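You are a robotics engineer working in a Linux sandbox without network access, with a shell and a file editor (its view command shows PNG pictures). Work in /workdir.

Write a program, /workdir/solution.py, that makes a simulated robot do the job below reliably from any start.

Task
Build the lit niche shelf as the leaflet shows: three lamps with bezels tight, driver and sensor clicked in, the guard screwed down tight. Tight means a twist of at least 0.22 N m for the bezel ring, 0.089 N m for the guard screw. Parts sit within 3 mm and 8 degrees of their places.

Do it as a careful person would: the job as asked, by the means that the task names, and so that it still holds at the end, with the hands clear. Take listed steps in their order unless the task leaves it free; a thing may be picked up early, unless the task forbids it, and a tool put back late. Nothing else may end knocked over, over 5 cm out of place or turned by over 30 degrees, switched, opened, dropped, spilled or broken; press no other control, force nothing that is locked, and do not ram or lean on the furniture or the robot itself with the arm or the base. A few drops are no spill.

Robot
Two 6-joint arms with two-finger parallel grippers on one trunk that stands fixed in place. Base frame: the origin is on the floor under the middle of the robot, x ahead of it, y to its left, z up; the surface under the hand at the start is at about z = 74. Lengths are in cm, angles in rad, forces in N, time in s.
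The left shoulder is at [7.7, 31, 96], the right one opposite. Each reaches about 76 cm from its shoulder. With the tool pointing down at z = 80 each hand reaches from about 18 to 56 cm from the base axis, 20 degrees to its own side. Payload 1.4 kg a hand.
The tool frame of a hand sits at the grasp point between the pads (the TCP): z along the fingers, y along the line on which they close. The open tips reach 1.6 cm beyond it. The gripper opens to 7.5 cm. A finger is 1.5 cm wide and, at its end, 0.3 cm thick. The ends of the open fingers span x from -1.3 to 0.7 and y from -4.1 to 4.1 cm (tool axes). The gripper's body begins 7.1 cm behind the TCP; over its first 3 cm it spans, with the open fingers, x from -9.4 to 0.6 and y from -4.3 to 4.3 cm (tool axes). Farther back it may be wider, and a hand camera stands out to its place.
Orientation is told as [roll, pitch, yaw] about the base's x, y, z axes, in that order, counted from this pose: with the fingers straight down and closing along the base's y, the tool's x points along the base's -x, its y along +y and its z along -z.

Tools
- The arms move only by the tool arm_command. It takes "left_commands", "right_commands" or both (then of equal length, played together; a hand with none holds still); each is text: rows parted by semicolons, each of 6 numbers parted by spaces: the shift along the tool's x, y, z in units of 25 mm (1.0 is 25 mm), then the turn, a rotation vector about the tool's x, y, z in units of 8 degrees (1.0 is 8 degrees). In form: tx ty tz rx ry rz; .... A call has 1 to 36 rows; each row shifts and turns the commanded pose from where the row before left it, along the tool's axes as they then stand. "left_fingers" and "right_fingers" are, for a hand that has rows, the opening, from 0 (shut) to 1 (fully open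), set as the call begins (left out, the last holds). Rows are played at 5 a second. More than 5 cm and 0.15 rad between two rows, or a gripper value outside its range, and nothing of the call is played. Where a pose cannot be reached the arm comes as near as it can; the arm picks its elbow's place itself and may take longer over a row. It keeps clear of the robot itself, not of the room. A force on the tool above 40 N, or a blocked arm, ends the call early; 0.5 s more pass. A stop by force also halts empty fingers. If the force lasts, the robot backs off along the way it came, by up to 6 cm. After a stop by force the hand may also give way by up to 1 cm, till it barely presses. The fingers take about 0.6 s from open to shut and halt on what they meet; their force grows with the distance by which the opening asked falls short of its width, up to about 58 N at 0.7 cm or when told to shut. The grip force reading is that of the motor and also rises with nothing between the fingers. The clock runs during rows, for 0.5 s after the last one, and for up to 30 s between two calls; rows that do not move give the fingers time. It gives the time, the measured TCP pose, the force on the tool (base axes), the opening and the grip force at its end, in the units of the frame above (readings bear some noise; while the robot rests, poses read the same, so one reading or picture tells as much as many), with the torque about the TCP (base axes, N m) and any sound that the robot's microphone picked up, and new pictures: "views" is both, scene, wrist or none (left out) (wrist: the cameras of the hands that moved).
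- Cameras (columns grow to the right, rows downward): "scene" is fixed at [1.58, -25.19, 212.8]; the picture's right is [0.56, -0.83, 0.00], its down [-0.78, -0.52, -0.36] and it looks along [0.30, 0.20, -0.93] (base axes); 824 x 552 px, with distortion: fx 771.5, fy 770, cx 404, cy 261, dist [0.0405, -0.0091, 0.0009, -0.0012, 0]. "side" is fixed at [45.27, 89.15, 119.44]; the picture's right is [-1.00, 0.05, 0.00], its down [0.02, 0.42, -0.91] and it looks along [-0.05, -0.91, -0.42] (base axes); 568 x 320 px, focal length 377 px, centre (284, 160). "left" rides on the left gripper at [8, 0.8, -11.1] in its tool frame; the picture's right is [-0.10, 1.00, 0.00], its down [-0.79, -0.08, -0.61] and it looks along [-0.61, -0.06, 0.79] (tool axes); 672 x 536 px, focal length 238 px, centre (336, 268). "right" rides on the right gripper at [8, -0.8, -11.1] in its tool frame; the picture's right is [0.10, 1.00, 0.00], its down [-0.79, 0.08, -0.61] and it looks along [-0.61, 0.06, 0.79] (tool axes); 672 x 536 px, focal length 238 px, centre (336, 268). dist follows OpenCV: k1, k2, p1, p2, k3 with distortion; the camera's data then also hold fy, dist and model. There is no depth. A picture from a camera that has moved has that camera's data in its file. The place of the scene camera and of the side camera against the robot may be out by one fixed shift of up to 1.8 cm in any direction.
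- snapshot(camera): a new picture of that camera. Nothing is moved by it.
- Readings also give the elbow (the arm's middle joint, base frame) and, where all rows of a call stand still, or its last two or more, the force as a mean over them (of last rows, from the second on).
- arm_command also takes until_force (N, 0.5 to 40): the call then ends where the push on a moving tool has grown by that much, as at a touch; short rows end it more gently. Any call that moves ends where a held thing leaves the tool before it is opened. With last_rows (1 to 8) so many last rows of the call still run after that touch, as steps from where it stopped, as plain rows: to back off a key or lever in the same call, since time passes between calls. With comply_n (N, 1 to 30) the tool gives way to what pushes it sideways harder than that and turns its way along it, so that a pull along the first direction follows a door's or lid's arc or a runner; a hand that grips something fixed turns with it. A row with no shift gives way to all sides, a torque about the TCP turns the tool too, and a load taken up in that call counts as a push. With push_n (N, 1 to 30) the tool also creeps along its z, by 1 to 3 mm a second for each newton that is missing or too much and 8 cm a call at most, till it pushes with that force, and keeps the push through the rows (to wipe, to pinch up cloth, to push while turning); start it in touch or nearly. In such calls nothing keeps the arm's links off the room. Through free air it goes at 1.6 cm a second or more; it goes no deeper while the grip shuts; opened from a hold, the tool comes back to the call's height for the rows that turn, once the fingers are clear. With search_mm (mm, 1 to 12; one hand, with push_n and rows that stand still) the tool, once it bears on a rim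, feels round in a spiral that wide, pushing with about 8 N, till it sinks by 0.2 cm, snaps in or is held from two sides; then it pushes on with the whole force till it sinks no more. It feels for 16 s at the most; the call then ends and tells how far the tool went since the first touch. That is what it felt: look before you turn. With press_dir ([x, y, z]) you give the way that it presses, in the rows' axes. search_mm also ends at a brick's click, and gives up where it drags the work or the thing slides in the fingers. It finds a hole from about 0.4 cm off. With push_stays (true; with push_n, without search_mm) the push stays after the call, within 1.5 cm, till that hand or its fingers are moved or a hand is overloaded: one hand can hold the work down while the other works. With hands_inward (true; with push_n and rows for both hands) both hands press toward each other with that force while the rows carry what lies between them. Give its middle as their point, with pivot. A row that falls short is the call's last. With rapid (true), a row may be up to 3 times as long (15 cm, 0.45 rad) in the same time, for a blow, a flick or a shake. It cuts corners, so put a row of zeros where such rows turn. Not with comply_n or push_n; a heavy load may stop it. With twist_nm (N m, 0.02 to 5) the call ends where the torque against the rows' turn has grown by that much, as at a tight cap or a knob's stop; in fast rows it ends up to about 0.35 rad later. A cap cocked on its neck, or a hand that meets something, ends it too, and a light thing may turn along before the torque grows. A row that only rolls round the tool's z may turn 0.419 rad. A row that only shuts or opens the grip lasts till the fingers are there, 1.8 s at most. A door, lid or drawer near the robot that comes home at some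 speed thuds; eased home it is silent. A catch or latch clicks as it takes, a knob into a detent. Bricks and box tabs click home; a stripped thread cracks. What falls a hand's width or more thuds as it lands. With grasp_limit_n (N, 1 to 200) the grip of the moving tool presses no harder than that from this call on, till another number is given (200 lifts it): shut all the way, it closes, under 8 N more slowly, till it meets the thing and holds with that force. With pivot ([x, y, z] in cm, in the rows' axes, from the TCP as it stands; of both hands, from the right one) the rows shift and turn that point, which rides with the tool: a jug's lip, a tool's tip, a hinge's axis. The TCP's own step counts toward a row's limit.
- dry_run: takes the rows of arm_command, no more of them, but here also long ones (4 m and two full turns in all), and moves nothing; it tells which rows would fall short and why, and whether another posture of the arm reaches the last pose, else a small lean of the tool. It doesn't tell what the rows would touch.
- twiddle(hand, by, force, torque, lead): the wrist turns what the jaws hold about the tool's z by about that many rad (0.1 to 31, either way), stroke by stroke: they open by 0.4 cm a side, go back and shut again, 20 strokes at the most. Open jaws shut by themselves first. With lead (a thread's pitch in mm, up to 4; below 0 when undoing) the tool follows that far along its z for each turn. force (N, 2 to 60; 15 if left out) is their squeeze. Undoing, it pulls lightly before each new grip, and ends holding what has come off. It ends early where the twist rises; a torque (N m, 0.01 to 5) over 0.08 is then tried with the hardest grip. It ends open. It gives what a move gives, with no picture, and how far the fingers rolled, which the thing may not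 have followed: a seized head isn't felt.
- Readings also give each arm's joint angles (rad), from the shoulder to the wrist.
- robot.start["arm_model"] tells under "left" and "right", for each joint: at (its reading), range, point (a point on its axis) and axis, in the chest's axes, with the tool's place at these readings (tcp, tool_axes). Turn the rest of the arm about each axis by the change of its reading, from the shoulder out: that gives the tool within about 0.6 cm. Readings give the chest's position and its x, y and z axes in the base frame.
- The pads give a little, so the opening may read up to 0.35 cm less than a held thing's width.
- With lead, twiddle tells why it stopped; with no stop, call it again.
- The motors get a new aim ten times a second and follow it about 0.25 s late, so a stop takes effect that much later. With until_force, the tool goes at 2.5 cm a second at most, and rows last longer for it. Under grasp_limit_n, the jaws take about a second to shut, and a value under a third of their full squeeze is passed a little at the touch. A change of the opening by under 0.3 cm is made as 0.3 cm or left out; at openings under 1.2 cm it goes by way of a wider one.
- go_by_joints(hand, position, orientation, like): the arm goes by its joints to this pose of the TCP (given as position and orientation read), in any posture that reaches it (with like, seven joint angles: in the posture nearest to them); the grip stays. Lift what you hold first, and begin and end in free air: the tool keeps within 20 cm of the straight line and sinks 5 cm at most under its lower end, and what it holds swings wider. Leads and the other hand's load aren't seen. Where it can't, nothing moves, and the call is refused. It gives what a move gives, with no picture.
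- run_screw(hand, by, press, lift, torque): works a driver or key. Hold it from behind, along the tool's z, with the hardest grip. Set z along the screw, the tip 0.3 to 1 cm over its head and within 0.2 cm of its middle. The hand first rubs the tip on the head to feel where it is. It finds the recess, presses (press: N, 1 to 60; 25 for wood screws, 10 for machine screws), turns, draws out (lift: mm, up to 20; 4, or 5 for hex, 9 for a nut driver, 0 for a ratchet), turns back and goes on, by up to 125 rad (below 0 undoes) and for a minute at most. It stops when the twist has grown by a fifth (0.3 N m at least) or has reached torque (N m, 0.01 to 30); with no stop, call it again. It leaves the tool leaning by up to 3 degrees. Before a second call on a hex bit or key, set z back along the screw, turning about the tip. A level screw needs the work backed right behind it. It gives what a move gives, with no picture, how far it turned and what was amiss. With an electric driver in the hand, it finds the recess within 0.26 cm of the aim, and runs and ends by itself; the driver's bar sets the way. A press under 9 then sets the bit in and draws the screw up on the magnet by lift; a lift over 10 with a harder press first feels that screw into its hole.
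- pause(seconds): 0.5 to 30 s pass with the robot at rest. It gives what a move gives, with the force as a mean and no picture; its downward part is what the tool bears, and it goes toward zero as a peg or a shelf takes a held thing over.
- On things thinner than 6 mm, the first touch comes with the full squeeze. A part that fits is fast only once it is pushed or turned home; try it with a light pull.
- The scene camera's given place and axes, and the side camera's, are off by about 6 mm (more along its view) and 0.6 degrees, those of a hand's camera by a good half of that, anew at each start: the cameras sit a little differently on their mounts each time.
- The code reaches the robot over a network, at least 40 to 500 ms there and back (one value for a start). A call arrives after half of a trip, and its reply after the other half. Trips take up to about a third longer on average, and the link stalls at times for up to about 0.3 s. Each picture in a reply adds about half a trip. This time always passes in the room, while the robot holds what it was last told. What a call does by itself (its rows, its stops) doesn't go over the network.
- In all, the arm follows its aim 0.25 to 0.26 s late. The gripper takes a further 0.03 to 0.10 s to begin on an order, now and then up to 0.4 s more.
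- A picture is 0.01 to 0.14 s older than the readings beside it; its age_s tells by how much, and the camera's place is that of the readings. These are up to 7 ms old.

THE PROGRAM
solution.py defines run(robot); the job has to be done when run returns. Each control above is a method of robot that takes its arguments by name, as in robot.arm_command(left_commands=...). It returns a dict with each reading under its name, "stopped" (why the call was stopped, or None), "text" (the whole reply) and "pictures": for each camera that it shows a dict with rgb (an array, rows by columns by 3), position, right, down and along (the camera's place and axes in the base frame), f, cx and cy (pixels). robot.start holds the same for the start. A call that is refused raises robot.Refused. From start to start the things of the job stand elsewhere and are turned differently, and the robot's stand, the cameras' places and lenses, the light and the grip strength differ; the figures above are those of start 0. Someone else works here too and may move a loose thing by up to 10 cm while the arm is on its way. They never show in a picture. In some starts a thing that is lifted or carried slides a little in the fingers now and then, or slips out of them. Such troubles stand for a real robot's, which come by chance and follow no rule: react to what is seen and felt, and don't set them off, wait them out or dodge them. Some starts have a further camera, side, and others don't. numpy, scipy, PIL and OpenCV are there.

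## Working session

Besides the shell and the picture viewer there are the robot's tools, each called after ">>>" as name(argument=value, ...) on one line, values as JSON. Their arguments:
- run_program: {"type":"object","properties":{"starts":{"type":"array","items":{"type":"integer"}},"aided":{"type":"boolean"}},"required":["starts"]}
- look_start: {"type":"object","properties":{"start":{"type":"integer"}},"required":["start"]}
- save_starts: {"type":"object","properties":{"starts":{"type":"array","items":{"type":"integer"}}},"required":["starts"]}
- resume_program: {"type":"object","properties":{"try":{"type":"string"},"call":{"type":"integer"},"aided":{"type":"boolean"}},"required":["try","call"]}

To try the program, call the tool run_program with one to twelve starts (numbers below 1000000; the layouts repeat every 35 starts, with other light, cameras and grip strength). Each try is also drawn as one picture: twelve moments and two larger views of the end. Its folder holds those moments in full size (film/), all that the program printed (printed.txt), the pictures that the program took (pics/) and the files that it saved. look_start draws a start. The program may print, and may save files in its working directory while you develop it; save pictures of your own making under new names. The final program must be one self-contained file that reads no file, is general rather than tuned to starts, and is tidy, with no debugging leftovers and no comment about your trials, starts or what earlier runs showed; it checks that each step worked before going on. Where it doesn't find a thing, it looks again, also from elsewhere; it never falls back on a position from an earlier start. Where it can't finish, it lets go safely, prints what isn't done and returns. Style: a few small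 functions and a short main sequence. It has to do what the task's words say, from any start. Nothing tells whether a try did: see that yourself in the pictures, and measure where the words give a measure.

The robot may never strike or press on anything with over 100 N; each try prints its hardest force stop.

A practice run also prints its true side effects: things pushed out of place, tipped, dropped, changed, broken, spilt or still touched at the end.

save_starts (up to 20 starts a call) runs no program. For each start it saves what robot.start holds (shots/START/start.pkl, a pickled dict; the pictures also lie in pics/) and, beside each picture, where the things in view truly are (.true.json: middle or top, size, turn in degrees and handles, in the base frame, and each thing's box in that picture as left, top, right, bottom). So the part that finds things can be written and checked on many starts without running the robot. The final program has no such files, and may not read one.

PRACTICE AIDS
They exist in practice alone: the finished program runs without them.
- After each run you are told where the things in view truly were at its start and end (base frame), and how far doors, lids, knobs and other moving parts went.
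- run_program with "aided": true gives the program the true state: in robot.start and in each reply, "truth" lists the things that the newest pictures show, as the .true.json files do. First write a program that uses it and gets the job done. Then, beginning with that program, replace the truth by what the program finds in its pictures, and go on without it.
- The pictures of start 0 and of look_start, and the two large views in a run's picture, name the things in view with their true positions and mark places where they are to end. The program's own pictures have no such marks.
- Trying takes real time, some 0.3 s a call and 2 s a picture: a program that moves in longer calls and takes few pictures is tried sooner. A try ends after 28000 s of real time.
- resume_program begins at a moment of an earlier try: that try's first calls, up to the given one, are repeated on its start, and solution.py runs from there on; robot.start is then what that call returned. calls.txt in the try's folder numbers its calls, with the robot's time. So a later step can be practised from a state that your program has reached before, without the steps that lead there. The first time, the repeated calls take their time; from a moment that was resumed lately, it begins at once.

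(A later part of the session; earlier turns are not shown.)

```bash
cd /workdir && cat src/e_scene.py src/f_rig.py
```

```text
# ---------------------------------------------------------------- the table as the scene camera shows it

CELL = 0.25
GRID = np.stack(np.meshgrid(np.arange(8, 86, CELL), np.arange(-68, 68, CELL), indexing="ij"), -1)
TRAY, TRAY_TOP, TRAYS_APART = (14.65, 12.85), TABLE + 0.9, 63
# The wooden holders on the left and the right tray: middle of the top, half sides, radius.
HOLDERS = ([((-9.2, y, 1.5), (0, 0), 3.1) for y in (-9, 0, 9)] + [((1.3, y, 0.9), (1.2, 1.7), 0) for y in (-9, 0, 9)],
           [((-1.8, y, 0.9), (2.2, 0.4), 0) for y in (3.3, 8.7)]
           + [((-1.5, -8.1, 1.2), (0, 0), 1.3), ((11.4, -9.2, 0.5), (1.15, 2.9), 0)])


def level(z, points=GRID):
    return np.concatenate([points, np.full(points.shape[:-1] + (1,), z)], -1)


def cells(points):
    """Column and row of the grid for these points."""
    return (points[..., 1::-1] - GRID[0, 0, ::-1]) / CELL


def disc(radius):
    return cv2.getStructuringElement(cv2.MORPH_ELLIPSE, (2 * round(radius / CELL) + 1,) * 2)


def tone(rgb, wood):
    """Lightness, blueness and greenness over those of the table's wood."""
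    r, g, b = np.moveaxis(np.log((rgb + 8) / (wood + 8)), -1, 0)
    return np.stack([g, b - r, g - (r + b) / 2], -1).astype(np.float32)


def likeness(tones, colour):
    return np.exp(-(((tones[..., :2] - colour[:2]) / colour[2:]) ** 2).sum(-1)).astype(np.float32)


def peaks(scores, apart, least, most):
    """Row and column of the highest places that lie this many cells apart, best first."""
    scores, found = scores.copy(), []
    while len(found) < most and scores.max() > least:
        found.append(np.unravel_index(np.argmax(scores), scores.shape))
        cv2.circle(scores, (int(found[-1][1]), int(found[-1][0])), int(apart), 0, -1)
    return found


def on_level(view, point, z):
    """Where the line of sight through this point meets a height."""
    return view.eye + (point - view.eye) * (z - view.eye[2]) / (point[2] - view.eye[2])


def tray_scores(lightness, shown, yaw):
    """How well a tray with this turn fits each cell, by the step or the thin shadow along its edges."""
    spin = cv2.getRotationMatrix2D(cells(np.array([45.0, 0])).tolist(), -np.degrees(yaw), 1)
    turned, shown = (cv2.warpAffine(image, spin, image.shape[::-1]) for image in (lightness, shown))
    n, m, score = round(TRAY[0] / CELL), round(TRAY[1] / CELL), 0
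    for axis, along, off in ((0, (2 * m, 1), n), (1, (1, 2 * n), m)):
        for way in (-1, 1):
            inside, outside = np.roll(turned, 2 * way, axis), np.roll(turned, -2 * way, axis)
            line_like = np.clip(np.minimum(inside, outside) - turned, -0.02, 0.06)
            step_like = np.clip(outside - inside, -0.02, 0.1)
            score = score + np.roll(cv2.blur((line_like + 0.3 * step_like) * shown, along), -way * off, axis)
    return cv2.warpAffine(score, cv2.invertAffineTransform(spin), score.shape[::-1])


class Scene:
    """One picture, laid flat over the table."""
    LEVEL = 76.6

    def __init__(self, view):
        self.view = view
        pixels = view.project(level(self.LEVEL))
        rgb, self.free = sample(view.image, pixels), sample(view.free, pixels) > 0.9
        warm = self.free & (gap(move(52), (17, 55), GRID) == 0) & (abs(rgb[..., 2] / (rgb[..., 0] + 1) - 0.68) < 0.14)
        self.wood = np.median(rgb[warm & (rgb[..., 1] > np.percentile(rgb[warm, 1], 25))], 0)
        self.tones = tone(rgb, self.wood)

    def clutter(self):
        """Where something other than wood stands."""
        odd = ((self.tones[..., 1] > 0.2) | (self.tones[..., 0] < -0.7)) & self.free
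        return cv2.morphologyEx(odd.astype(np.uint8), cv2.MORPH_OPEN, disc(0.75))

    def specks(self):
        """How much each cell looks like a small bit of metal that lies alone on wood."""
        around = [(cv2.medianBlur(np.clip(100 * self.tones[..., k] + 128, 0, 255).astype(np.uint8), 13) - 128.0) / 100
                  for k in (0, 1)]
        lighter, bluer = self.tones[..., 0] - around[0], self.tones[..., 1] - np.maximum(around[1], -0.03)
        metal = cv2.GaussianBlur(np.maximum(bluer, 0) + 0.25 * abs(lighter) * (bluer > 0.02), (0, 0), 1.2)
        ring = cv2.circle(np.zeros((19, 19)), (9, 9), 6, 1, 2)
        bare = cv2.erode((self.free & (self.clutter() == 0) & (around[0] > -0.65)).astype(np.uint8), disc(1.0))
        return (metal - 3 * cv2.filter2D(metal, -1, ring / ring.sum())) * bare

    def spots(self, kind, most, where=True):
        """Poses where the colours are those of this kind of thing, with their scores, best first."""
        if kind is SCREW:
            scores = 6 * self.specks() * where
            return [(scores[at], move(*GRID[at], self.LEVEL)) for at in peaks(scores, 1.0 / CELL, 0.2, most)]
        size = max(kind.half) + kind.radius + 2
        local = np.stack(np.meshgrid(span(size, CELL), span(size, CELL), indexing="ij"), -1)
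        yaws = np.arange(0, PI, 0.08) if any(kind.half) else [0.0]
        maps = [(likeness(self.tones, colour) * self.free, inner, outer) for colour, inner, outer in kind.looks]
        scores = np.ones((len(yaws),) + self.free.shape, np.float32)
        for score, yaw in zip(scores, yaws):
            distance = gap(turn(yaw * Z), kind.half, local)
            for like, inner, outer in maps:
                zone = ((distance >= inner) & (distance <= outer)).astype(np.float32)
                seen = cv2.filter2D(self.free.astype(np.float32), -1, zone / zone.sum())
                score *= np.maximum(cv2.filter2D(like, -1, zone / zone.sum()), 0) / np.maximum(seen, 0.7)
        best = scores.max(0) ** (1 / len(maps)) * where
        return [(best[at], move(*GRID[at], self.LEVEL) @ turn(yaws[np.argmax(scores[:, at[0], at[1]])] * Z))
                for at in peaks(best, (1.5 * kind.radius + 1.2 * max(kind.half)) / CELL, 0.15, most)]

    def search(self, edges, poses, blur, spread):
        """The best fit of a flat model near the best of these poses."""
        scores = np.concatenate([edge_scores(self.view, edges, some, blur) for some in np.array_split(poses, 20)])
        best = poses[np.argmax(scores)]
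        return Fit([self.view], lambda eye: edges, best, [spread, spread, 0.01, 1e-4, 1e-4, 0.03], (3, 2, 2))

    def shelf(self, model):
        """The shelf's pose, for a model of its edges."""
        for _, T in self.spots(SHELF, 1):
            T[2, 3] = SHELF_TOP
            poses = [shifted(T @ turn((a + b) * Z), span(1.5, 0.3), span(1.5, 0.3)) for a in (0, PI) for b in span(0.08, 0.04)]
            fit = self.search(model(1000 * Z)[::2], np.concatenate(poses), 1.5, 1.0)
            trace("scene shelf", fit.share)
            if fit.share > 0.45:
                return fit.pose
        raise Trouble("the shelf is not in sight")

    def table_edge(self):
        """A pose on the table's near edge, with x pointing over the table."""
        poses = np.concatenate([shifted(move(25, 0, TABLE) @ turn(a * Z), span(14, 0.4), [0]) for a in span(0.075, 0.015)])
        strips = [np.c_[np.full(56, x), span(55, 2)[:56], np.zeros(56)] for x in (-2, -0.6, 0.6, 2)]
        pixels = self.view.project(np.array([carry_all(poses, strip) for strip in strips]))
        wooden = likeness(tone(sample(self.view.image, pixels), self.wood), TABLE_WOOD)
        rise = (wooden[2:].mean(0) - wooden[:2].mean(0)) * (sample(self.view.free, pixels).min(0) > 0.9)
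        return poses[np.argmax(rise.sum(1))]

    def trays(self, edge, shelf):
        """The two trays, which stand left and right of the shelf behind the table's edge."""
        pixels, yaws = self.view.project(level(TRAY_TOP)), span(0.14, 0.0175)
        lightness = tone(sample(self.view.image, pixels), self.wood)[..., 0]
        shown = (sample(self.view.free, pixels) > 0.9) & (gap(shelf, SHELF.half, GRID) > 2.0)
        scores = np.array([tray_scores(lightness, cv2.erode(shown.astype(np.uint8), disc(0.5)), yaw) for yaw in yaws])
        best = scores.max(0) + (gap(edge @ move(TRAY[0] + 7), (4, 50), GRID) == 0)
        with_partner = best + np.roll(cv2.dilate(best, np.ones((round(8 / CELL),) * 2)), round(TRAYS_APART / CELL), 1)
        left = peaks(with_partner * (GRID[..., 1] > 10), 1, 0, 1)[0]
        right = peaks(best * (gap(move(*GRID[left]) @ move(y=-TRAYS_APART), (4, 4), GRID) == 0), 1, 0, 1)[0]
        return [move(*GRID[at], TRAY_TOP) @ turn(yaws[np.argmax(scores[:, at[0], at[1]])] * Z) for at in (left, right)]


# ---------------------------------------------------------------- both arms and what is known of the table

class Rig:
    """The arms, the shelf and the parts. A Kalman filter over the arms' errors and the shelf's place
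    ties the arms and the cameras together."""

    def __init__(self, robot):
        self.robot = robot
        self.arms = [Arm(robot, side) for side in SIDES]
        self.state = np.r_[USUAL_ERRORS, USUAL_ERRORS, 0, 0, 0]
        self.doubt = block_diag(*[arm.first_doubt() for arm in self.arms], np.eye(3))
        self.scene_shift = np.zeros(3)
        self.fitted = []        # parts on the shelf, with their poses in its frame
        self.loose = []         # what the scene camera takes for parts, the likeliest first
        self.strays = []        # parts that were let go somewhere and should be looked for there first
        self.misses = []        # poses of the tool at which a grasp has failed
        self.edge = self.trays = self.clutter = self.bare = None

    @property
    def shelf(self):
        return move(*self.state[-3:-1], SHELF_TOP) @ turn(self.state[-1] * Z)

    def put_shelf(self, T, shift, angle):
        self.state[-3:] = *T[:2, 3], yaw_of(T)
        self.doubt[-3:], self.doubt[:, -3:] = 0, 0
        self.doubt[-3:, -3:] = np.diag([shift, shift, angle]) ** 2

    def set_state(self, state):
        self.state = state
        for arm, errors in zip(self.arms, state[:-3].reshape(2, -1)):
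            arm.set_errors(errors)

    def learn(self, arm, seen, vagueness):
        """Take in that this arm's camera sees the shelf at the pose `seen`."""
        relative, before = inv(arm.pose) @ seen, self.state
        noise = (vagueness * np.diag([0.08, 0.08, 0.08, 0.004, 0.004, 0.002])) ** 2
        self.doubt += np.diag(([0.001] * 6 + [0.04] * 3 + [0] * 2) * 2 + [0.1, 0.1, 0.005]) ** 2

        def miss(state):
            self.set_state(state)
            return step_of(relative @ inv(self.shelf) @ arm.pose)

        state = before
        for _ in range(2):
            r = miss(state)
            H = np.array([(r - miss(state + 1e-5 * e)) / 1e-5 for e in np.eye(len(state))]).T
            gain = self.doubt @ H.T @ np.linalg.inv(H @ self.doubt @ H.T + noise)
            state = before + gain @ (r + H @ (state - before))
        self.doubt = self.doubt - gain @ H @ self.doubt
        trace("learn", arm.side, miss(before) * [10, 10, 10, 57, 57, 57], miss(state) * [10, 10, 10, 57, 57, 57])
        self.set_state(state)

    def shelf_edges(self, eye):
        """The edges of the shelf and of the parts on it, as far as they are in sight."""
        edges = SHELF_EDGES
        for part in self.fitted:
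            if part.kind is not SCREW:
                edges = unhidden(edges, eye, part.pose, part.kind.half, part.kind.radius + 0.15)
                edges = np.r_[edges, placed(part.pose, part.kind.edges(carry(inv(part.pose), eye)))]
        return edges

    def find_shelf(self, view, reach, angle):
        """The shelf as this picture shows it, searched within this many cm and rad of where it was."""
        step = max(0.12, reach / 14)
        poses = np.concatenate([shifted(self.shelf @ turn(a * Z), span(reach, step), span(reach, step))
                                for a in span(angle, 0.03)])
        scores = edge_scores(view, self.shelf_edges(carry(inv(self.shelf), view.eye))[::3], poses, 1.5 + reach / 3)
        spread = [reach / 3] * 3 + [angle / 3] * 3
        fits = [Fit([view], self.shelf_edges, self.shelf, spread, (8, 6, 4, 3, 2, 2) if reach > 1.5 else (4, 3, 2), poses[k])
                for k in np.argsort(-scores)[:1 + 5 * (reach > 1.5)]]
        return max(fits, key=lambda fit: fit.score)

    def sight_shelf(self, arm, view, covered=None):
        """Learn from this picture of the arm's camera; gives the shelf's pose as that picture shows it."""
        view, covered = copy(view), Part(arm.load.kind, arm.pose @ arm.load.pose) if arm.load else covered
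        if covered:
            view.free = view.free.copy()
            view.hide(carry(covered.pose, covered.kind.outline()), 4)
        for reach, angle, share, count in ((1.2, 0.03, 0.45, 35), (3, 0.12, 0.55, 60)):
            fit = self.find_shelf(view, reach, angle)
            trace("shelf", reach, fit.count, round(fit.share, 2))
            if fit.share > share and fit.count > count:
                relative = inv(arm.pose) @ fit.pose
                if norm((fit.pose - self.shelf)[:2, 3]) > 0.7 and self.trays:
                    self.put_shelf(fit.pose, 0.5, 0.03)
                self.learn(arm, fit.pose, max(1, 140 / fit.count))
                return arm.pose @ relative
        raise Trouble("the shelf is not where it was")

    def nearest(self, point):
        return min(self.arms, key=lambda arm: norm(point[:2] - arm.shoulder))

    def use(self, arm):
        """Have the other arm stand aside."""
        for other in self.arms:
            if other is not arm:
                other.park()
        return arm

    def scene(self):
        self.use(None)
        view = View(self.robot.snapshot(camera="scene")["pictures"]["scene"])
        view.pose[:3, 3] += self.scene_shift
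        for arm in self.arms:
            for points in arm.outline():
                view.hide(points)
        return Scene(view)

    def study_shelf(self, swings=(0.0, -0.7, 0.7)):
        for arm in self.arms:
            for swing in swings:
                self.use(arm).travel(arm.viewpoint(self.shelf[:3, 3], swing * arm.sign, 8), width=OPEN)
                self.sight_shelf(arm, arm.look())

    def calibrate(self):
        """Find the shelf and the table, and learn the arms' and the cameras' errors."""
        for arm in self.arms:
            arm.calibrate_camera(self.robot.start["pictures"][arm.side])
        scene = self.scene()
        seen, edge = scene.shelf(self.shelf_edges), scene.table_edge()
        self.put_shelf(seen, 1.5, 0.015)
        self.study_shelf()
        self.scene_shift = (self.shelf - seen)[:3, 3]
        self.edge, *self.trays = [move(*self.scene_shift) @ T for T in [edge] + scene.trays(edge, seen)]

    def refind_shelf(self):
        seen = self.scene().shelf(self.shelf_edges)
        if norm(step_of(inv(self.shelf) @ seen) * [1, 1, 0, 0, 0, 15]) > 1.2:
            self.put_shelf(seen, 1.0, 0.02)
            self.study_shelf()

    def wanted(self, kind):
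        return len(kind.seats) - sum(part.kind is kind for part in self.fitted)

    def on_shelf(self):
        return [Part(SHELF, self.shelf)] + [Part(part.kind, self.shelf @ part.pose) for part in self.fitted]

    def surface(self, point):
        """The height of what lies under a point: shelf, tray or table."""
        if gap(self.shelf, SHELF.half, point) == 0:
            return SHELF_TOP
        return TRAY_TOP if any(gap(T, TRAY, point) < 0.3 for T in self.trays) else TABLE

    def sweep(self):
        """The table as the hands' cameras show it from above."""
        for arm in self.arms:
            for x, y in ((10, 18), (32, 18), (32, 42), (10, 42)):
                self.use(arm).travel(arm.viewpoint(carry(self.edge, [x, y * arm.sign, 0]), 0, 14), width=OPEN)
                yield Scene(arm.look())

    def survey(self, closely=False):
        """See where the loose parts may be and what else stands on the table."""
        scene, found = self.scene(), []
        shelf, *fitted = self.on_shelf()
        where = carry(inv(self.edge), level(TABLE))[..., 0] > 0.5
        for part in fitted:
            where &= part.distance(GRID) > 0.8
        for each in self.sweep() if closely else [scene]:
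            for kind in filter(self.wanted, PARTS):
                for score, T in each.spots(kind, self.wanted(kind) + (6 if kind is SCREW else 2), where):
                    height = 0.5 if kind is SCREW else kind.height
                    T[:3, 3] = on_level(each.view, T[:3, 3], self.surface(T[:3, 3]) + height)
                    found.append((score / (1 + 2 * (shelf.distance(T[:3, 3]) == 0)), Part(kind, T)))
        self.loose = []
        for _, part in sorted(found, key=lambda each: -each[0]):
            if all(other.kind is not part.kind or other.distance(part.middle) > 0.5 for other in self.loose):
                self.loose.append(part)
        self.clutter = scene.clutter() * where * (shelf.distance(GRID) > 2.5)
        self.bare = where & (likeness(scene.tones, SHADED) > 0.3) & scene.free

    def likely(self):
        return [part for kind in PARTS for part in [p for p in self.loose if p.kind is kind][:self.wanted(kind)]]
```

```bash
cd /workdir && cat src/g_parts.py src/h_plan.py
```

```text
# ---------------------------------------------------------------- parts in the hands' pictures

def leanings(most):
    """Upright, and leaning to all sides by up to this angle."""
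    rings = np.linspace(0, most, round(most / 0.27) + 1)[1:]
    return [move()] + [turn(t * np.array([np.cos(a), np.sin(a), 0])) for t in rings for a in np.arange(8) * PI / 4]


def levelled(T):
    """The pose with its z upright, or straight down if it is nearer to that."""
    return swung(T, np.cross(T[:3, 2] * np.sign(T[2, 2]), Z))


def across(view, T, reach, step):
    """The pose, shifted over a grid that faces the camera."""
    return view.pose @ shifted(inv(view.pose) @ T, span(reach, step), span(reach, step))


def best_of(view, kind, poses, blur=1.5):
    poses = np.array(poses)
    edges = kind.edges(carry(inv(poses[len(poses) // 2]), view.eye))
    return poses[np.argmax(edge_scores(view, edges, poses, blur))]


def refit(views, kind, T, shift=0.5):
    """The fit of a part that lies near this pose; level, unless the pictures speak against it."""
    lean, twist, scale = 0.02 + kind.leans / 3, 0.2 if kind.ways else 1e-4, 0.05 if kind.lying else 0.003
    fit = Fit(views, kind.edges, T, [shift] * 3 + [lean, lean, twist], (4, 3, 2, 2), scale=scale)
    if abs(fit.pose[2, 2]) < 0.975:
        return fit
    flat = Fit(views, kind.edges, levelled(fit.pose), [shift] * 3 + [0.006, 0.006, twist], (3, 2, 2), scale=scale)
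    return flat if flat.score > 0.85 * fit.score else fit


def search_part(view, kind, near, reach=2.0):
    """The best fit of a part within reach of a pose."""
    near = move(*near[:3, 3]) @ turn(yaw_of(near) * Z)
    turns = leanings(kind.leans)
    if any(kind.half):
        turns = [turn((a + b) * Z) for a in (0, PI) for b in span(0.1, 0.1)]
    elif kind is SENSOR:
        turns += [kind.resting(R, -kind.height * Z) for R in kind.on_side(1, PI) + kind.on_side(13)]
    starts = []
    for R in turns:
        poses = shifted(near @ R, span(reach, 0.2), span(reach, 0.2), span(1, 1))
        scores = edge_scores(view, kind.edges(carry(inv(near @ R), view.eye))[::2], poses, 2.0)
        starts.append((scores.max(), poses[np.argmax(scores)]))
    fits = []
    for _, T in sorted(starts, key=lambda each: -each[0])[:5]:
        T = refit([view], kind, T).pose
        if kind.ways and not any(kind.half):
            poses = [T @ turn(a * Z) for a in np.arange(0, 2 * PI / kind.ways, 0.08)]
            T = max(poses, key=lambda T: edge_scores(view, kind.edges(carry(inv(T), view.eye)), T, 1.0))
        fits.append(refit([view], kind, T))
    return max(fits, key=lambda fit: fit.score)


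def metal(view):
    """How much each pixel differs from the wood around it as bare steel does."""
    rgb = view.rgb.copy()
    rgb[view.free == 0] = np.median(rgb[view.free > 0], 0)
    over_wood = np.log((view.rgb + np.float32(8)) / (cv2.medianBlur(rgb, 41) + np.float32(8)))
    bluer, lighter = over_wood[..., 2] - over_wood[..., 0], over_wood[..., 1]
    return np.clip(np.maximum(bluer / 0.2, (abs(lighter + 0.1) - 0.3) / 0.5 + 5 * np.minimum(bluer, 0)), 0, 1)


def match_screw(view, shine, poses):
    """Score and pose of the best match of a screw's outline among these poses, which are all turned alike."""
    T, mask = poses[len(poses) // 2], np.zeros((64, 64), np.uint8)
    middle, outline = view.project(carry(T, -0.6 * Z)), SCREW.outline()
    if T[2, 2] > 0.99:
        outline[:, 2] = np.maximum(outline[:, 2], -1.25)
    for points in np.split(carry(T, outline), 2):
        hull = cv2.convexHull((16 * (view.project(points) - middle + 32)).astype(np.int32))
        cv2.fillConvexPoly(mask, hull, 255, cv2.LINE_AA, 4)
    away = cv2.distanceTransform((mask < 70).astype(np.uint8), cv2.DIST_L2, 3)
    offsets = np.argwhere(away < 4.5)[:, ::-1] - 32
    inside, sector = away[away < 4.5] == 0, (np.arctan2(*offsets.T) % (2 * PI) // (PI / 3))
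    zones = np.array([inside] + [~inside & (sector == k) for k in range(6)], np.float32).T
    pixels = view.project(carry_all(poses, -0.6 * Z[None])) + offsets
    free = sample(view.free, pixels)
    means = (sample(shine, pixels) * free) @ zones / np.maximum(free @ zones, 0.5 * zones.sum(0) + 1e-6)
    scores = means[:, 0] - 0.7 * means[:, 1:].mean(1) - 0.4 * means[:, 1:].max(1)
    return scores.max(), poses[np.argmax(scores)]


def spot_screw(view, foot, reach):
    """Scores and poses of a screw that stands or lies near this point of a surface, one for each way it may be turned."""
    shine, grid = metal(view), span(reach, 0.12)
    rough = [match_screw(view, shine, shifted(SCREW.resting(R, foot), grid, grid)) for R in [move()] + SCREW.on_side(12)]
    middle = Part(SCREW, max(rough, key=lambda match: match[0])[1]).middle
    return [match_screw(view, shine, across(view, SCREW.resting(R, np.r_[middle[:2], foot[2]]), 0.6, 0.06))
            for R in [move()] + SCREW.on_side(36)]


def settle(rig, part, eye):
    """Add a line of sight to a small part, and put the part where these lines meet what it rests on."""
    part.sightings.append((eye, part.pose[:3, 3].copy()))
    ways = [(point - eye) / norm(point - eye) for eye, point in part.sightings]
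    spreads = [0.15] * (len(ways) - 1) + [0.04]
    rows = np.vstack([(np.eye(3) - np.outer(way, way)) / spread for way, spread in zip(ways, spreads)])
    wanted = np.concatenate([block @ point for block, (_, point) in zip(np.split(rows, len(ways)), part.sightings)])
    rest, options = part.pose[2, 3] - carry(part.pose, part.kind.outline())[:, 2].min(), []
    for level, spread in ((TABLE, 0.12), (TRAY_TOP, 0.12), (SHELF_TOP, 0.12), (part.pose[2, 3] - rest, 1.0)):
        A, b = np.r_[rows, [Z / spread]], np.r_[wanted, (level + rest) / spread]
        point = np.linalg.lstsq(A, b, rcond=None)[0]
        odd = 6 * (rig.surface(point + part.middle - part.pose[:3, 3]) != level) + 2 * spread
        options.append((norm(A @ point - b) ** 2 + odd, point))
    trace("settle", part.kind.name, [round(o[0], 1) for o in options], min(options, key=lambda option: option[0])[1])
    part.pose[:3, 3] = min(options, key=lambda option: option[0])[1]


def track(views, part, reach):
    """The pose of a part that should lie within reach of where it was; the last picture is the newest."""
    kind, view = part.kind, views[-1]
    if kind is SCREW:
        score, T = match_screw(view, metal(view), across(view, part.pose, reach, 0.04))
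        good = score > 0.2
    else:
        fit = refit(views, kind, best_of(view, kind, across(view, part.pose, reach, 0.1)))
        score, T, good = fit.share, fit.pose, fit.share > 0.55
    trace("track", kind.name, round(score, 2), (T - part.pose)[:3, 3], "tilt", np.degrees(tilt_of(T)).round())
    if not good:
        raise Trouble(f"the {kind.name} is not where it was")
    return T


def track_load(view, hand, load):
    """How a part sits in the fingers, between which it may have slid or tipped."""
    kind, pads, before = load.kind, move(z=1.3), hand @ load.pose
    if kind is SCREW:
        score, T = match_screw(view, metal(view), np.array([hand @ move(x) @ load.pose for x in span(0.4, 0.03)]))
        trace("load", round(score, 2), (inv(hand) @ T - load.pose)[:3, 3] * 10)
        return inv(hand) @ T if score > 0.3 else load.pose
    axes, twist, scale = move(), 0.1 if kind.ways and not any(kind.half) else 0.02, 0.05 if kind.lying else 0.006
    axes[:3, :3] = np.c_[np.cross(hand[:3, 1], before[:3, 2]), hand[:3, 1], before[:3, 2]]
    moved = best_of(view, kind, [hand @ move(x, 0, z) @ pads @ turn(a * Y) @ inv(pads) @ load.pose
                                 for x in span(0.9, 0.15) for z in span(0.6, 0.2) for a in span(0.36, 0.09)])
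    still, slid = (Fit([view], kind.edges, T, [0.3, 0.06, deep, 0.012, tip, twist], (3, 2, 2), axes=axes, scale=scale)
                   for T, deep, tip in ((before, 0.06, 0.008), (moved, 0.15, 0.1)))
    fit = slid if slid.score > 1.1 * still.score + 3 else still
    trace("load", fit is slid, round(fit.share, 2), fit.count, step_of(inv(pads) @ inv(hand) @ fit.pose @ inv(load.pose) @ pads) * [10, 10, 10, 57, 57, 57])
    if fit.share < 0.45:
        raise Trouble(f"the {kind.name} has moved in the fingers")
    return inv(hand) @ fit.pose


# ---------------------------------------------------------------- choosing grasps and places

class Ground:
    """How high things stand on the table, one part left out. Their sides slope, to keep the hand off them."""
    SLOPE = 1.6

    def __init__(self, rig, without=None):
        parts, clutter = rig.likely() + rig.on_shelf(), rig.clutter.copy()
        for part in parts + [without] * bool(without):
            clutter[part.distance(GRID) < (0.5 if part.kind is SCREW else 2.2)] = 0
        clutter = cv2.morphologyEx(clutter, cv2.MORPH_OPEN, disc(0.5)) | (GRID[..., 0] < 12)
        things = [(TRAY_TOP + 3.5, cv2.distanceTransform(1 - clutter, cv2.DIST_L2, 3) * CELL)]
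        for T, holders in zip(rig.trays, HOLDERS):
            things.append((TRAY_TOP, gap(T, TRAY, GRID)))
            things += [(TRAY_TOP + at[2], np.maximum(gap(T @ move(*at), half, GRID) - r, 0)) for at, half, r in holders]
        things += [(carry(part.pose, part.kind.outline())[:, 2].max(), part.distance(GRID)) for part in parts
                   if without is None or norm(part.middle - without.middle) > 0.5 + 0.5 * without.kind.radius]
        self.height = np.max([np.maximum(top - self.SLOPE * away, TABLE) for top, away in things], 0).astype(np.float32)
        self.room = cv2.distanceTransform((rig.bare & (self.height == TABLE)).astype(np.uint8), cv2.DIST_L2, 3) * CELL

    def under(self, points):
        return np.maximum(sample(self.height, cells(points)), TABLE)

    def free_places(self, kind, near, most=16):
        """Points of the bare table with room for a part and the fingers, those next to `near` first."""
        reach = np.min([norm(GRID - [6, 30 * sign]) for sign in (-1, 1)], 0)
        good = (self.room > kind.radius + max(kind.half) + 1.5) & (reach > 22) & (reach < 47) & (GRID[..., 0] > 20)
        return [np.r_[GRID[at], TABLE] for at in peaks(good / (1 + norm(GRID - near[:2])), 5 / CELL, 0, most)]


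def opening(kind):
    return min(kind.width + 1.7, OPEN)


def grasps(kind):
    """Poses of the tool in the frame of a part."""
    yaws = [0, PI] if any(kind.half) else np.arange(24) * PI / 12
    pitches = np.radians(np.arange(-132, 228, 6) if kind.lying else np.arange(-36, 49, 6))
    return np.array([hand_at([*handle, -kind.depth], yaw, pitch) @ inv(pad_point(kind, pitch))
                     for handle in kind.handles for yaw in yaws for pitch in pitches])


def pad_point(kind, pitch):
    """The place between the pads that goes to a part's grasping depth."""
    return move(0.12, 0, 1.3) if kind.lying else move(np.clip(1.5 * pitch, -0.5, 0.5), 0, 1.55)


def likes(kind, T):
    """All poses in which a part is the same as in this one."""
    n = kind.ways or 24
    return np.array([T @ turn(2 * PI * k / n * Z) for k in range(n)])


def costs(arm, ground, poses, width, steep=0.5):
    """How bad these poses of the tool are: for their tilt, the joints' limits and what the hand would touch."""
    cost = np.full(poses.shape[:-2], np.inf)
    ok = PI - tilt_of(poses) < 0.92
    margins = arm.margins(raised(poses[ok], 1.5)) - [0, 0, 0.08, 0, 0, 0, 0]
    ok[ok] = margins.min(-1) > 0.03
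    if ok.any():
        margins, poses = margins[margins.min(-1) > 0.03], poses[ok]
        points = carry_all(poses, hand_points(width))
        deep = np.maximum((ground.under(points) - points[..., 2]).max(-1) - 0.1, 0)
        cost[ok] = (((PI - tilt_of(poses)) / steep) ** 2 + (poses[:, 2, 1] / 0.3) ** 2
                    + 3 * np.exp(-margins / 0.13).sum(-1) + np.where(deep < 1.2, (deep / 0.2) ** 2, np.inf))
    return cost


def fitting_costs(rig, arm, ground, poses, kind):
    """The same for poses at a seat, where the hand should be upright and its camera over the shelf."""
    blind = gap(rig.shelf, (11, 4.5), carry_all(poses, np.array([[6.0, 0, 0]]))[..., 0, :])
    return costs(arm, ground, poses, opening(kind), 0.25) + (blind / 5) ** 2 * (kind is not SHELF)


def rests(kind, point):
    """Poses in which a part may be put down at a point. From the steepest of its tilts the sensor falls on its side."""
    tilts = {SCREW: [kind.lying], SENSOR: [0, kind.lying, 1.85, PI]}.get(kind, [0])
    return [kind.resting(R, point) for tilt in tilts for R in kind.on_side(12, tilt)]


def plan(rig, part, seat):
    """The arm and the grasp for a part, and where to put it down first if it can't go straight to its seat.

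    `seat` is in the base frame; with None the part only goes out of the way.
    """
    kind, ground, width = part.kind, Ground(rig, part), opening(part.kind)
    if not kind.ways and abs(part.pose[2, 2]) < 0.999:
        part.pose = part.pose @ turn(np.arctan2(-part.pose[2, 1], -part.pose[2, 0]) * Z)
    holds = grasps(kind)
    hands = part.pose @ holds
    again = sum(6 * (norm((hands - T)[:, :3, :3].reshape(-1, 9)) < 0.6) * (norm((hands - T)[:, :3, 3]) < 1.5) for T in rig.misses)
    take = np.array([costs(arm, ground, hands, width) + again for arm in rig.arms])
    give = np.zeros_like(take)
    if seat is not None:
        ends = likes(kind, raised(seat, kind.short))[:, None] @ holds
        give = np.array([fitting_costs(rig, arm, ground, ends, kind).min(0) for arm in rig.arms])
    total, stages = (take + give + (np.inf if seat is None else 0))[:, None], [None]
    if total.min() > 6 and kind is not SHELF:
        near = np.array([30, 50 * np.sign(part.pose[1, 3])]) if seat is None else rig.shelf[:2, 3]
        stages += [T for point in ground.free_places(kind, near) for T in rests(kind, point)]
    if len(stages) > 1:
        put, ahead = np.array([costs(arm, ground, np.array(stages[1:])[:, None] @ holds, width) for arm in rig.arms]), give
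        for _ in range(3):
            later = (put + ahead[:, None]).min((0, 2))[:, None] + 4
            ahead = np.minimum(give, (put + later).min(1))
        total = np.concatenate([total, take[:, None] + put + later], 1)
    a, s, g = np.unravel_index(np.argmin(total), total.shape)
    trace("plan", kind.name, part.pose[:3, 3], "tilt", np.degrees(tilt_of(part.pose)).round(), rig.arms[a].side, "direct",
          total[:, 0].min().round(1), "best", total.min().round(1), "take", take[a, g].round(1), "hand tilt",
          np.degrees(PI - tilt_of(part.pose @ holds[g])).round(), None if s == 0 else (stages[s][:3, 3], np.degrees(tilt_of(stages[s])).round()))
    if np.isinf(total.min()):
        raise Trouble(f"no hand can take the {kind.name} where it lies")
    return rig.arms[a], holds[g], stages[s]
```

```bash
cd /workdir && cat src/i_skills.py src/j_main.py; cat y2.py; cat build.py
```

```text
# ---------------------------------------------------------------- finding, taking and putting down

def examine_screw(rig, arm, point):
    """A screw near this point as two pictures show it, with its score."""
    sights = []
    for swing, reach in ((-0.4, 2.4), (0.4, 1.4)):
        arm.travel(arm.viewpoint(point, swing), width=OPEN)
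        view = arm.look()
        sights.append((view.eye, spot_screw(view, np.r_[point[:2], rig.surface(point)], reach)))
        score, T = max(sights[-1][1], key=lambda match: match[0])
        trace("picture", "examine", arm, view, Part(SCREW, T))
        point = Part(SCREW, T).middle
        if score < 0.3:
            return score, Part(SCREW, T)
    scores = np.mean([[score for score, _ in matches] for _, matches in sights], 0)
    part = Part(SCREW, None)
    for eye, matches in sights:
        part.pose = matches[np.argmax(scores)][1]
        settle(rig, part, eye)
    return scores.max(), part


def examine(rig, guess):
    """Have a close look at a place where a part may be; gives the part, or None."""
    kind, arm = guess.kind, rig.use(rig.nearest(guess.middle))
    if kind is SCREW:
        score, part = examine_screw(rig, arm, guess.middle)
    else:
        arm.travel(arm.viewpoint(guess.middle), width=OPEN)
        view, foot = arm.look(), np.r_[guess.middle[:2], rig.surface(guess.middle)]
        fit = search_part(view, kind, kind.resting(move(), foot) if kind.lying else guess.pose)
        score, part = fit.share, Part(kind, fit.pose)
        trace("picture", "examine", arm, view, part)
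        if kind.lying:
            settle(rig, part, view.eye)
    trace("examine", kind.name, arm.side, guess.middle, round(score, 2), part.middle - guess.middle, "tilt", np.degrees(tilt_of(part.pose)).round())
    done = any(other.kind is kind and norm(other.middle - part.middle) < 1.5 for other in rig.on_shelf())
    return part if score > (0.4 if kind is SCREW else 0.7) and not done else None


def find(rig, kind):
    """The loose parts of a kind, one after the other, each seen from close by."""
    for closely in (False, True):
        rig.survey(closely)
        for guess in [part for part in rig.strays + rig.loose if part.kind is kind]:
            rig.strays = [part for part in rig.strays if part is not guess]
            part = examine(rig, guess)
            if part:
                yield part


def follow(rig, arm, part, views, reach):
    """Take one more picture of a part and correct its pose."""
    views.append(arm.look())
    trace("picture", "high" if len(views) == 1 else "hover", arm, views[-1], part)
    if part.kind is SHELF:
        part.pose = rig.sight_shelf(arm, views[-1])
    else:
        part.pose = track(views, part, reach)
    if part.kind.lying:
        settle(rig, part, views[-1].eye)


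def pick(rig, arm, part, grasp):
    kind, views, hover = part.kind, [], part.kind.depth + 0.7
    rig.use(arm).travel(arm.within_reach(raised(part.pose @ grasp, kind.depth + 4)), width=opening(kind))
    follow(rig, arm, part, views, 1.4)
    arm.rehearse(raised(part.pose @ grasp, hover), within=0.1, tries=2)
    if kind is not SHELF:
        follow(rig, arm, part, views, 0.6)
        rig.strays.insert(0, part)
    goal, graze = part.pose @ grasp, 0.15 * (kind is SCREW and part.pose[2, 2] < 0.7)
    rig.misses.append(goal)
    miss = arm.lower(raised(goal, -graze), hover)
    trace("lowered", miss * [10, 10, 10, 57, 57, 57])
    if miss[2] > 0.4 + graze:
        raise Trouble(f"the fingers met something beside the {kind.name}")
    held = move(*carry(inv(arm.pose), goal[:3, 3]) * [1, 0, 1]) @ inv(grasp)
    arm.shut(45 if kind in (SCREW, SHELF) else 30)
    trace("shut", arm.width, arm.squeeze)
    if abs(arm.width - kind.width) > 0.2 + 0.02 * kind.width:
        raise Trouble(f"the fingers did not get the {kind.name}")
    arm.load, arm.weight = Part(kind, held), kind.weight
    rig.strays = [other for other in rig.strays if other is not part]
    rig.misses.pop()


def check_hold(arm):
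    if arm.width < 0.6 * arm.load.kind.width:
        raise Trouble(f"the {arm.load.kind.name} slipped out of the fingers")


def let_go(rig, arm):
    """Open the fingers and go up; gives the part where it should now be."""
    part = Part(arm.load.kind, arm.pose @ arm.load.pose)
    arm.load, arm.weight = None, 0.0
    rig.strays.insert(0, part)
    arm.press(0)
    arm.open(opening(part.kind))
    arm.straight(arm.within_reach(raised(arm.pose, part.kind.depth + 2.5)), step=1.0)
    return part


def put(rig, arm, T):
    """Put the load down in this pose."""
    arm.straight(arm.within_reach(raised(arm.pose, 2)), step=1.0)
    arm.travel(raised(T @ inv(arm.load.pose), 3))
    check_hold(arm)
    arm.lower(raised(T @ inv(arm.load.pose), -0.4), 1.0)
    let_go(rig, arm)


# ---------------------------------------------------------------- fitting

def sight(rig, arm, seat):
    """Look at the load and the shelf; gives the pose of the tool at which the load would be in its seat."""
    view = arm.look()
    check_hold(arm)
    trace("picture", "sight", arm, view, Part(arm.load.kind, arm.pose @ arm.load.pose))
    arm.load.pose = track_load(view, arm.pose, arm.load)
    return rig.sight_shelf(arm, view) @ seat @ inv(arm.load.pose)


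def off_seat(arm, goal):
    """How far the load is over its seat, and how far it is turned from it."""
    here, there = arm.pose @ arm.load.pose, goal @ arm.load.pose
    trace("off seat", (here - there)[:3, 3] * 10, step_of(inv(there) @ here)[3:] * 57)
    return (here - there)[2, 3], norm(step_of(inv(there) @ here)[3:5])


def wiggle(arm, goal, radius, twist):
    """Slide the load round in a spiral while it bears on the rim."""
    part, t = goal @ arm.load.pose, np.arange(1, 25) / 24
    path = [move(*radius * min(k + 0.3, 1) * np.array([np.cos(6 * PI * k), np.sin(6 * PI * k), 0]))
            @ part @ turn(twist * np.sin(10 * PI * k) * Z) @ inv(arm.load.pose) for k in t]
    arm.send([arm.aim_at(T) for T in path + [goal]], rest=1)


def insert(rig, arm, seat):
    """Bring the load down into a seat; gives that seat as the load is turned in it."""
    kind, ground = arm.load.kind, Ground(rig)
    seats = likes(kind, raised(seat, kind.short))
    seat = seats[np.argmin(fitting_costs(rig, arm, ground, rig.shelf @ seats @ inv(arm.load.pose), kind))]
    rim = kind.entry - kind.short
    arm.straight(arm.within_reach(raised(arm.pose, 2)), step=1.0)
    arm.travel(raised(rig.shelf @ seat @ inv(arm.load.pose), rim + 1.5))
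    goal = sight(rig, arm, seat)
    for nudge in ((0, 0), (0, 0), (1, 0), (-1, 0), (0, 1), (0, -1)):
        arm.rehearse(raised(goal, rim + 0.5))
        goal = sight(rig, arm, seat)
        aim = move(*goal[:3, :2] @ nudge * 0.13) @ raised(goal, -0.25)
        arm.lower(aim, rim + 0.55)
        if off_seat(arm, goal)[0] > 0.2:
            wiggle(arm, aim, 0.3, 0.03 * bool(kind.ways))
        goal = sight(rig, arm, seat)
        height, lean = off_seat(arm, goal)
        if height < 0.3 and lean < 0.07:
            return raised(seat, -kind.short)
    raise Trouble(f"the {kind.name} does not go in")


def check_seat(rig, arm, kind, seat, over=0.0):
    """See that a part sits in its seat, or this far over it."""
    view = arm.look()
    want = rig.sight_shelf(arm, view, Part(kind, rig.shelf @ raised(seat, over))) @ raised(seat, over)
    view.pose = arm.pose @ arm.mount
    trace("picture", "check", arm, view, Part(kind, want))
    T = track([view], Part(kind, want), 0.5)
    shift, turned = on_level(view, T[:3, 3], want[2, 3]) - want[:3, 3], step_of(inv(want) @ T)[3:]
    trace("check", kind.name, shift * 10, (T - want)[2, 3] * 10, turned * 57)
    if kind is not SCREW and (norm(shift) > 0.3 or norm(turned) > 0.12):
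        raise Trouble(f"the {kind.name} does not sit right")


def click_in(rig, kind, seat, offset):
    """Press a part home with the shut fingers."""
    point = carry(rig.shelf @ raised(seat, kind.short), offset)
    arm = rig.use(rig.nearest(point))
    way = point[:2] - arm.shoulder
    hand = hand_at(1.55 * Z, np.arctan2(way[1], way[0]))
    arm.travel(raised(move(*point) @ hand, 2.5), width=0, grasp_limit_n=12)
    goal = move(*carry(rig.sight_shelf(arm, arm.look()) @ raised(seat, kind.short), offset)) @ hand
    arm.rehearse(raised(goal, 0.6))
    arm.lower(raised(goal, -0.3), 0.4)
    arm.clicked = False
    for force in (8, 15, 21, 26, 30, 34, 38, 41, 44, 47, 50):
        arm.press(force, goal)
        trace("press", force, (arm.pose - goal)[:3, 3] * 10, arm.reply[arm.side + "_contact_force"], arm.clicked)
        if arm.clicked:
            break
    arm.press(0, goal)
    arm.straight(raised(goal, 3), width=OPEN)
    if not arm.clicked:
        raise Trouble(f"the {kind.name} does not click in")
    return arm


def longest_stroke(rig, point, yaws):
    """The arm that can turn the farthest over a point without a break, and the yaws of that turn."""
    poses, runs = np.array([hand_at(point, yaw) for yaw in yaws]), []
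    for arm in sorted(rig.arms, key=lambda arm: norm(point[:2] - arm.shoulder)):
        good = np.flatnonzero((arm.margins(poses) - [0, 0, 0.06, 0, 0, 0.1, 0]).min(-1) > 0.04)
        runs += [(arm, yaws[run[:27]]) for run in np.split(good, np.flatnonzero(np.diff(good) > 1) + 1)]
    return max(runs, key=lambda run: len(run[1]))


class Wrench:
    """A hand that turns a ring or a screw clockwise, stroke by stroke, with its fingers this far down the part's sides."""

    def __init__(self, rig, part, yaws, depth):
        self.kind, self.width, tool = part.kind, min(part.kind.width * 1.25 + 0.5, OPEN), (1.55 - depth) * Z
        self.arm, yaws = longest_stroke(rig, carry(rig.shelf @ part.pose, tool), yaws)
        arm = rig.use(self.arm)
        arm.travel(hand_at(carry(rig.shelf @ part.pose, tool + 3 * Z), yaws[len(yaws) // 2]), width=self.width)
        covered = Part(part.kind, rig.shelf @ raised(part.pose, part.kind.short))
        self.point, self.yaws = carry(rig.sight_shelf(arm, arm.look(), covered) @ part.pose, tool), yaws
        start, hover = hand_at(self.point, yaws[0]), depth + part.kind.short + 0.5
        arm.travel(raised(start, 3))
        arm.rehearse(raised(start, hover), within=0.1, tries=2)
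        arm.lower(start, hover)
        self.turned = 0.0

    def stroke(self, grip, push, **stop):
        """Grip, turn, let go and come back; gives the angle at which the twist stopped it, or None."""
        arm, stalled = self.arm, False
        arm.shut(grip)
        trace("stroke", round(self.turned, 1), arm.width, arm.squeeze, (arm.pose[:3, 3] - self.point) * 10, arm.reply[arm.side + "_ft_torque"])
        if abs(arm.width - self.kind.width) > 0.25:
            raise Trouble(f"the fingers did not get the {self.kind.name}")
        try:
            arm.send([arm.aim_at(hand_at(self.point, yaw), push) for yaw in self.yaws], **stop)
        except Stopped:
            stalled = "torque" in (arm.reply["stopped"] or "")
        done = int(np.argmin(abs(wrap(self.yaws - yaw_of(arm.pose @ DOWN)))))
        trace("     end", round(self.yaws[0] - self.yaws[done], 1), arm.width, arm.squeeze, (arm.pose[:3, 3] - self.point) * 10, arm.reply[arm.side + "_ft_torque"])
        back = np.r_[self.yaws[done], self.yaws[done], self.yaws[done::-1]]
        arm.send([arm.aim_at(hand_at(self.point, yaw)) for yaw in back], width=self.width)
        self.turned += self.yaws[0] - self.yaws[done]
        return self.yaws[0] - self.yaws[done] if stalled else None

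    def leave(self):
        self.arm.straight(raised(self.arm.pose, 4), step=1.0)
        self.arm.jump(raised(self.arm.pose, 0.5))


def tighten_bezel(rig, part):
    wrench, stalls = Wrench(rig, part, np.arange(3.4, -3.4, -0.13), 1.2), 0
    while stalls < 2:
        if wrench.turned > 32:
            raise Trouble("the bezel ring does not get tight")
        stalls = 0 if wrench.stroke(26, 4, twist_nm=0.33) is None else stalls + 1
    return wrench


def tighten_screw(rig, part):
    facing = wrap(yaw_of(rig.shelf) + PI * (part.pose[0, 3] < POCKET[0]))
    wrench = Wrench(rig, part, facing - span(1.43, 0.13), 0.5)
    while wrench.turned < 44:
        wrench.stroke(45, 2)
    return wrench


# ---------------------------------------------------------------- the job

def clear_hand(rig, arm):
    """Bring a hand into free air, and put down what it still holds."""
    if arm.load and arm.width < 0.6 * arm.load.kind.width:
        lost = Part(arm.load.kind, arm.pose @ arm.load.pose)
        rig.strays.insert(0, Part(lost.kind, lost.kind.resting(turn(yaw_of(lost.pose) * Z), np.r_[lost.middle[:2], rig.surface(lost.middle)])))
        arm.load, arm.weight = None, 0.0
    if arm.load and arm.load.kind is SHELF:
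        arm.straight(raised(arm.pose, SHELF_TOP - 0.5 - (arm.pose @ arm.load.pose)[2, 3]), step=0.5, rest=2)
        let_go(rig, arm)
    if not arm.load:
        arm.open(min(arm.width + 1.5, OPEN))
    arm.straight(arm.within_reach(raised(arm.pose, 4)), step=1.0)
    arm.jump(arm.aloft(arm.pose))
    if arm.load:
        kind, ground = arm.load.kind, Ground(rig)
        places = np.array([T for point in ground.free_places(kind, arm.pose[:3, 3]) for T in rests(kind, point)])
        put(rig, arm, places[np.argmin(costs(arm, ground, places @ inv(arm.load.pose), opening(kind)))])


def recover(rig):
    """After trouble: have both hands empty and parked, and see whether the shelf has moved."""
    for _ in range(3):
        try:
            for arm in rig.arms:
                if not arm.parked:
                    clear_hand(rig, arm)
            return rig.refind_shelf()
        except Trouble as trouble:
            trace("TROUBLE in recovery", trouble)


def shelf_goal(rig):
    """Where both arms reach all of the shelf: near the table's edge, between the trays."""
    middle = (rig.trays[0][1, 3] + rig.trays[1][1, 3]) / 2
    edge = carry(rig.edge, middle * Y)[0]
    yaw = -PI / 2 if edge < 26 and abs(wrap(yaw_of(rig.shelf) + PI / 2)) < 0.8 else PI / 2
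    return move(max(min(edge + 9, 38), edge + 7.3, 32), middle, SHELF_TOP) @ turn(yaw * Z)


def make_room(rig, goal):
    """Set aside the parts that lie where the shelf is to go."""
    rig.survey()
    for guess in rig.likely():
        if Part(SHELF, goal).distance(guess.middle) < guess.kind.radius + 0.8 and Part(SHELF, rig.shelf).distance(guess.middle):
            part = examine(rig, guess)
            if part:
                arm, grasp, stage = plan(rig, part, None)
                pick(rig, arm, part, grasp)
                put(rig, arm, stage)
                rig.survey()


def move_shelf(rig):
    goal, shelf = shelf_goal(rig), Part(SHELF, rig.shelf)
    trace("goal", goal[:3, 3], yaw_of(goal), "from", shelf.pose[:3, 3], yaw_of(shelf.pose))
    make_room(rig, goal)
    arm, grasp, _ = plan(rig, shelf, goal)
    pick(rig, arm, shelf, grasp)
    path = np.array([between(shelf.pose, goal, t) for t in np.linspace(0, 1, 25)])
    underside = shifted(move(), span(15, 1), span(8.5, 0.85))[:, :3, 3]
    lift = Ground(rig, shelf).under(carry_all(path, underside)).max() - TABLE + 1.2
    arm.send([arm.aim_at(raised(path[0], z) @ inv(arm.load.pose)) for z in np.linspace(0, lift, 6)], rest=1)
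    trace("lifted", lift, arm.width, arm.reply[arm.side + "_contact_force"], (arm.pose @ arm.load.pose - path[0])[:3, 3])
    check_hold(arm)
    arm.send([arm.aim_at(raised(T, lift) @ inv(arm.load.pose)) for T in path])
    check_hold(arm)
    trace("set down", arm.lower(raised(goal, -0.5) @ inv(arm.load.pose), lift))
    rig.put_shelf(let_go(rig, arm).pose, 1.0, 0.05)
    rig.study_shelf()


def choose(rig, kind, seat):
    """A loose part that a hand can take, with the plan for it."""
    trouble = Trouble(f"no loose {kind.name} is in sight")
    for part in find(rig, kind):
        try:
            return part, *plan(rig, part, rig.shelf @ seat)
        except Trouble as out_of_reach:
            trouble = out_of_reach
    raise trouble


def seat_part(rig, kind, seat):
    """Find a part and bring it to its seat, if need be by way of the table."""
    for _ in range(5):
        part, arm, grasp, stage = choose(rig, kind, seat)
        pick(rig, arm, part, grasp)
        if stage is None:
            break
        put(rig, arm, stage)
    else:
        raise Trouble(f"the {kind.name} can't be turned the right way up")
    seat = insert(rig, arm, seat)
    part = let_go(rig, arm)
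    check_seat(rig, arm, kind, seat, kind.short)
    rig.strays = [other for other in rig.strays if other is not part]
    rig.fitted.append(Part(kind, seat))


def fasten(rig, part):
    kind, seat = part.kind, part.pose
    if kind in (SENSOR, DRIVER):
        arm = click_in(rig, kind, seat, 3.0 * X * (kind is DRIVER))
    else:
        wrench = tighten_bezel(rig, part) if kind is BEZEL else tighten_screw(rig, part)
        experiment(rig, part, wrench)
        wrench.leave()
        arm = wrench.arm
    check_seat(rig, arm, kind, seat)


def persist(rig, step, *arguments, tries=5):
    """Do a step, trying again after trouble."""
    for left in reversed(range(tries)):
        try:
            return step(rig, *arguments)
        except Trouble as trouble:
            trace("TROUBLE", trouble)
            recover(rig)
            if not left:
                raise
def stage(rig, name, step, *a, **k):
    t = max(arm.reply['time_s'] for arm in rig.arms); say('=====', name, 'at', round(t))
    try: persist(rig, step, *a, **k); say('##', name, 'OK', round(max(arm.reply['time_s'] for arm in rig.arms) - t)); return True
    except Trouble as e: say('##', name, 'FAILED', e); return False
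def job(robot, kinds, most=3, tries=3):
    rig = Rig(robot); RIG.append(rig); rig.calibrate()
    if not stage(rig, 'shelf', move_shelf, tries=2): return
    for kind in kinds:
        for n, seat in enumerate(kind.seats[:most]):
            if stage(rig, f'{kind.name.split()[-1]}{n}', seat_part, kind, seat, tries=tries):
                if kind.short: stage(rig, f'fasten', fasten, rig.fitted[-1], tries=2)
            elif kind is not SCREW and kind is not SENSOR: return
    rig.use(None)
def experiment(rig, part, wrench): pass
def experiment(rig, part, wrench):
    if part.kind is SCREW:
        for grip, tw in ((45, .09), (45, .09), (200, None), (200, None), (200, .09), (200, .12), (200, .15), (200, .2)):
            say('test', grip, tw, wrench.stroke(grip, 2, **({'twist_nm': tw} if tw else {})))
_insert = insert
def insert(rig, arm, seat):
    out = _insert(rig, arm, seat)
    if arm.load.kind is SCREW and rig.wanted(SCREW) == 1:
        here = arm.pose
        arm.send([], width=0, rest=3, grasp_limit_n=6); say('light', arm.width, arm.squeeze)
        try:
            for z in (.3, .6, .9, 1.2, 1.6):
                arm.send([arm.aim_at(raised(here, z))], rest=1); say('pull', z, (arm.pose - here)[:3, 3] * 10, arm.width, arm.squeeze, arm.reply[arm.side + '_contact_force'])
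            trace('picture', 'pulled', arm, arm.look(), Part(SCREW, arm.pose @ arm.load.pose))
            arm.shut(45)
            if arm.width > .6: arm.lower(raised(here, -.2), 1.0)
        except Stopped: arm.open(2)
    return out
def run(robot): job(robot, [DRIVER, GUARD, SCREW], 2, 3)
# build.py MAIN [run_folder call]: development build, optionally replaying a tape up to a call
import glob,sys
src=''.join(open(f).read() for f in sorted(glob.glob('/workdir/src/[a-x]_*.py')))
tail="""

_run = run
def run(robot):
    try: _run(Tape(robot))
    except Exception:
        say(traceback.format_exc()); print('EXC')
"""
if len(sys.argv)>2: tail+=f"REPLAY = ({glob.glob('/workdir/runs/'+sys.argv[2]+'*')[0]!r}, {int(sys.argv[3])})\n"
open('/workdir/solution.py','w').write(src+open('/workdir/debug.py').read()+'\n\n'+open(sys.argv[1]).read()+tail)
compile(open('/workdir/solution.py').read(),'s','exec')
```

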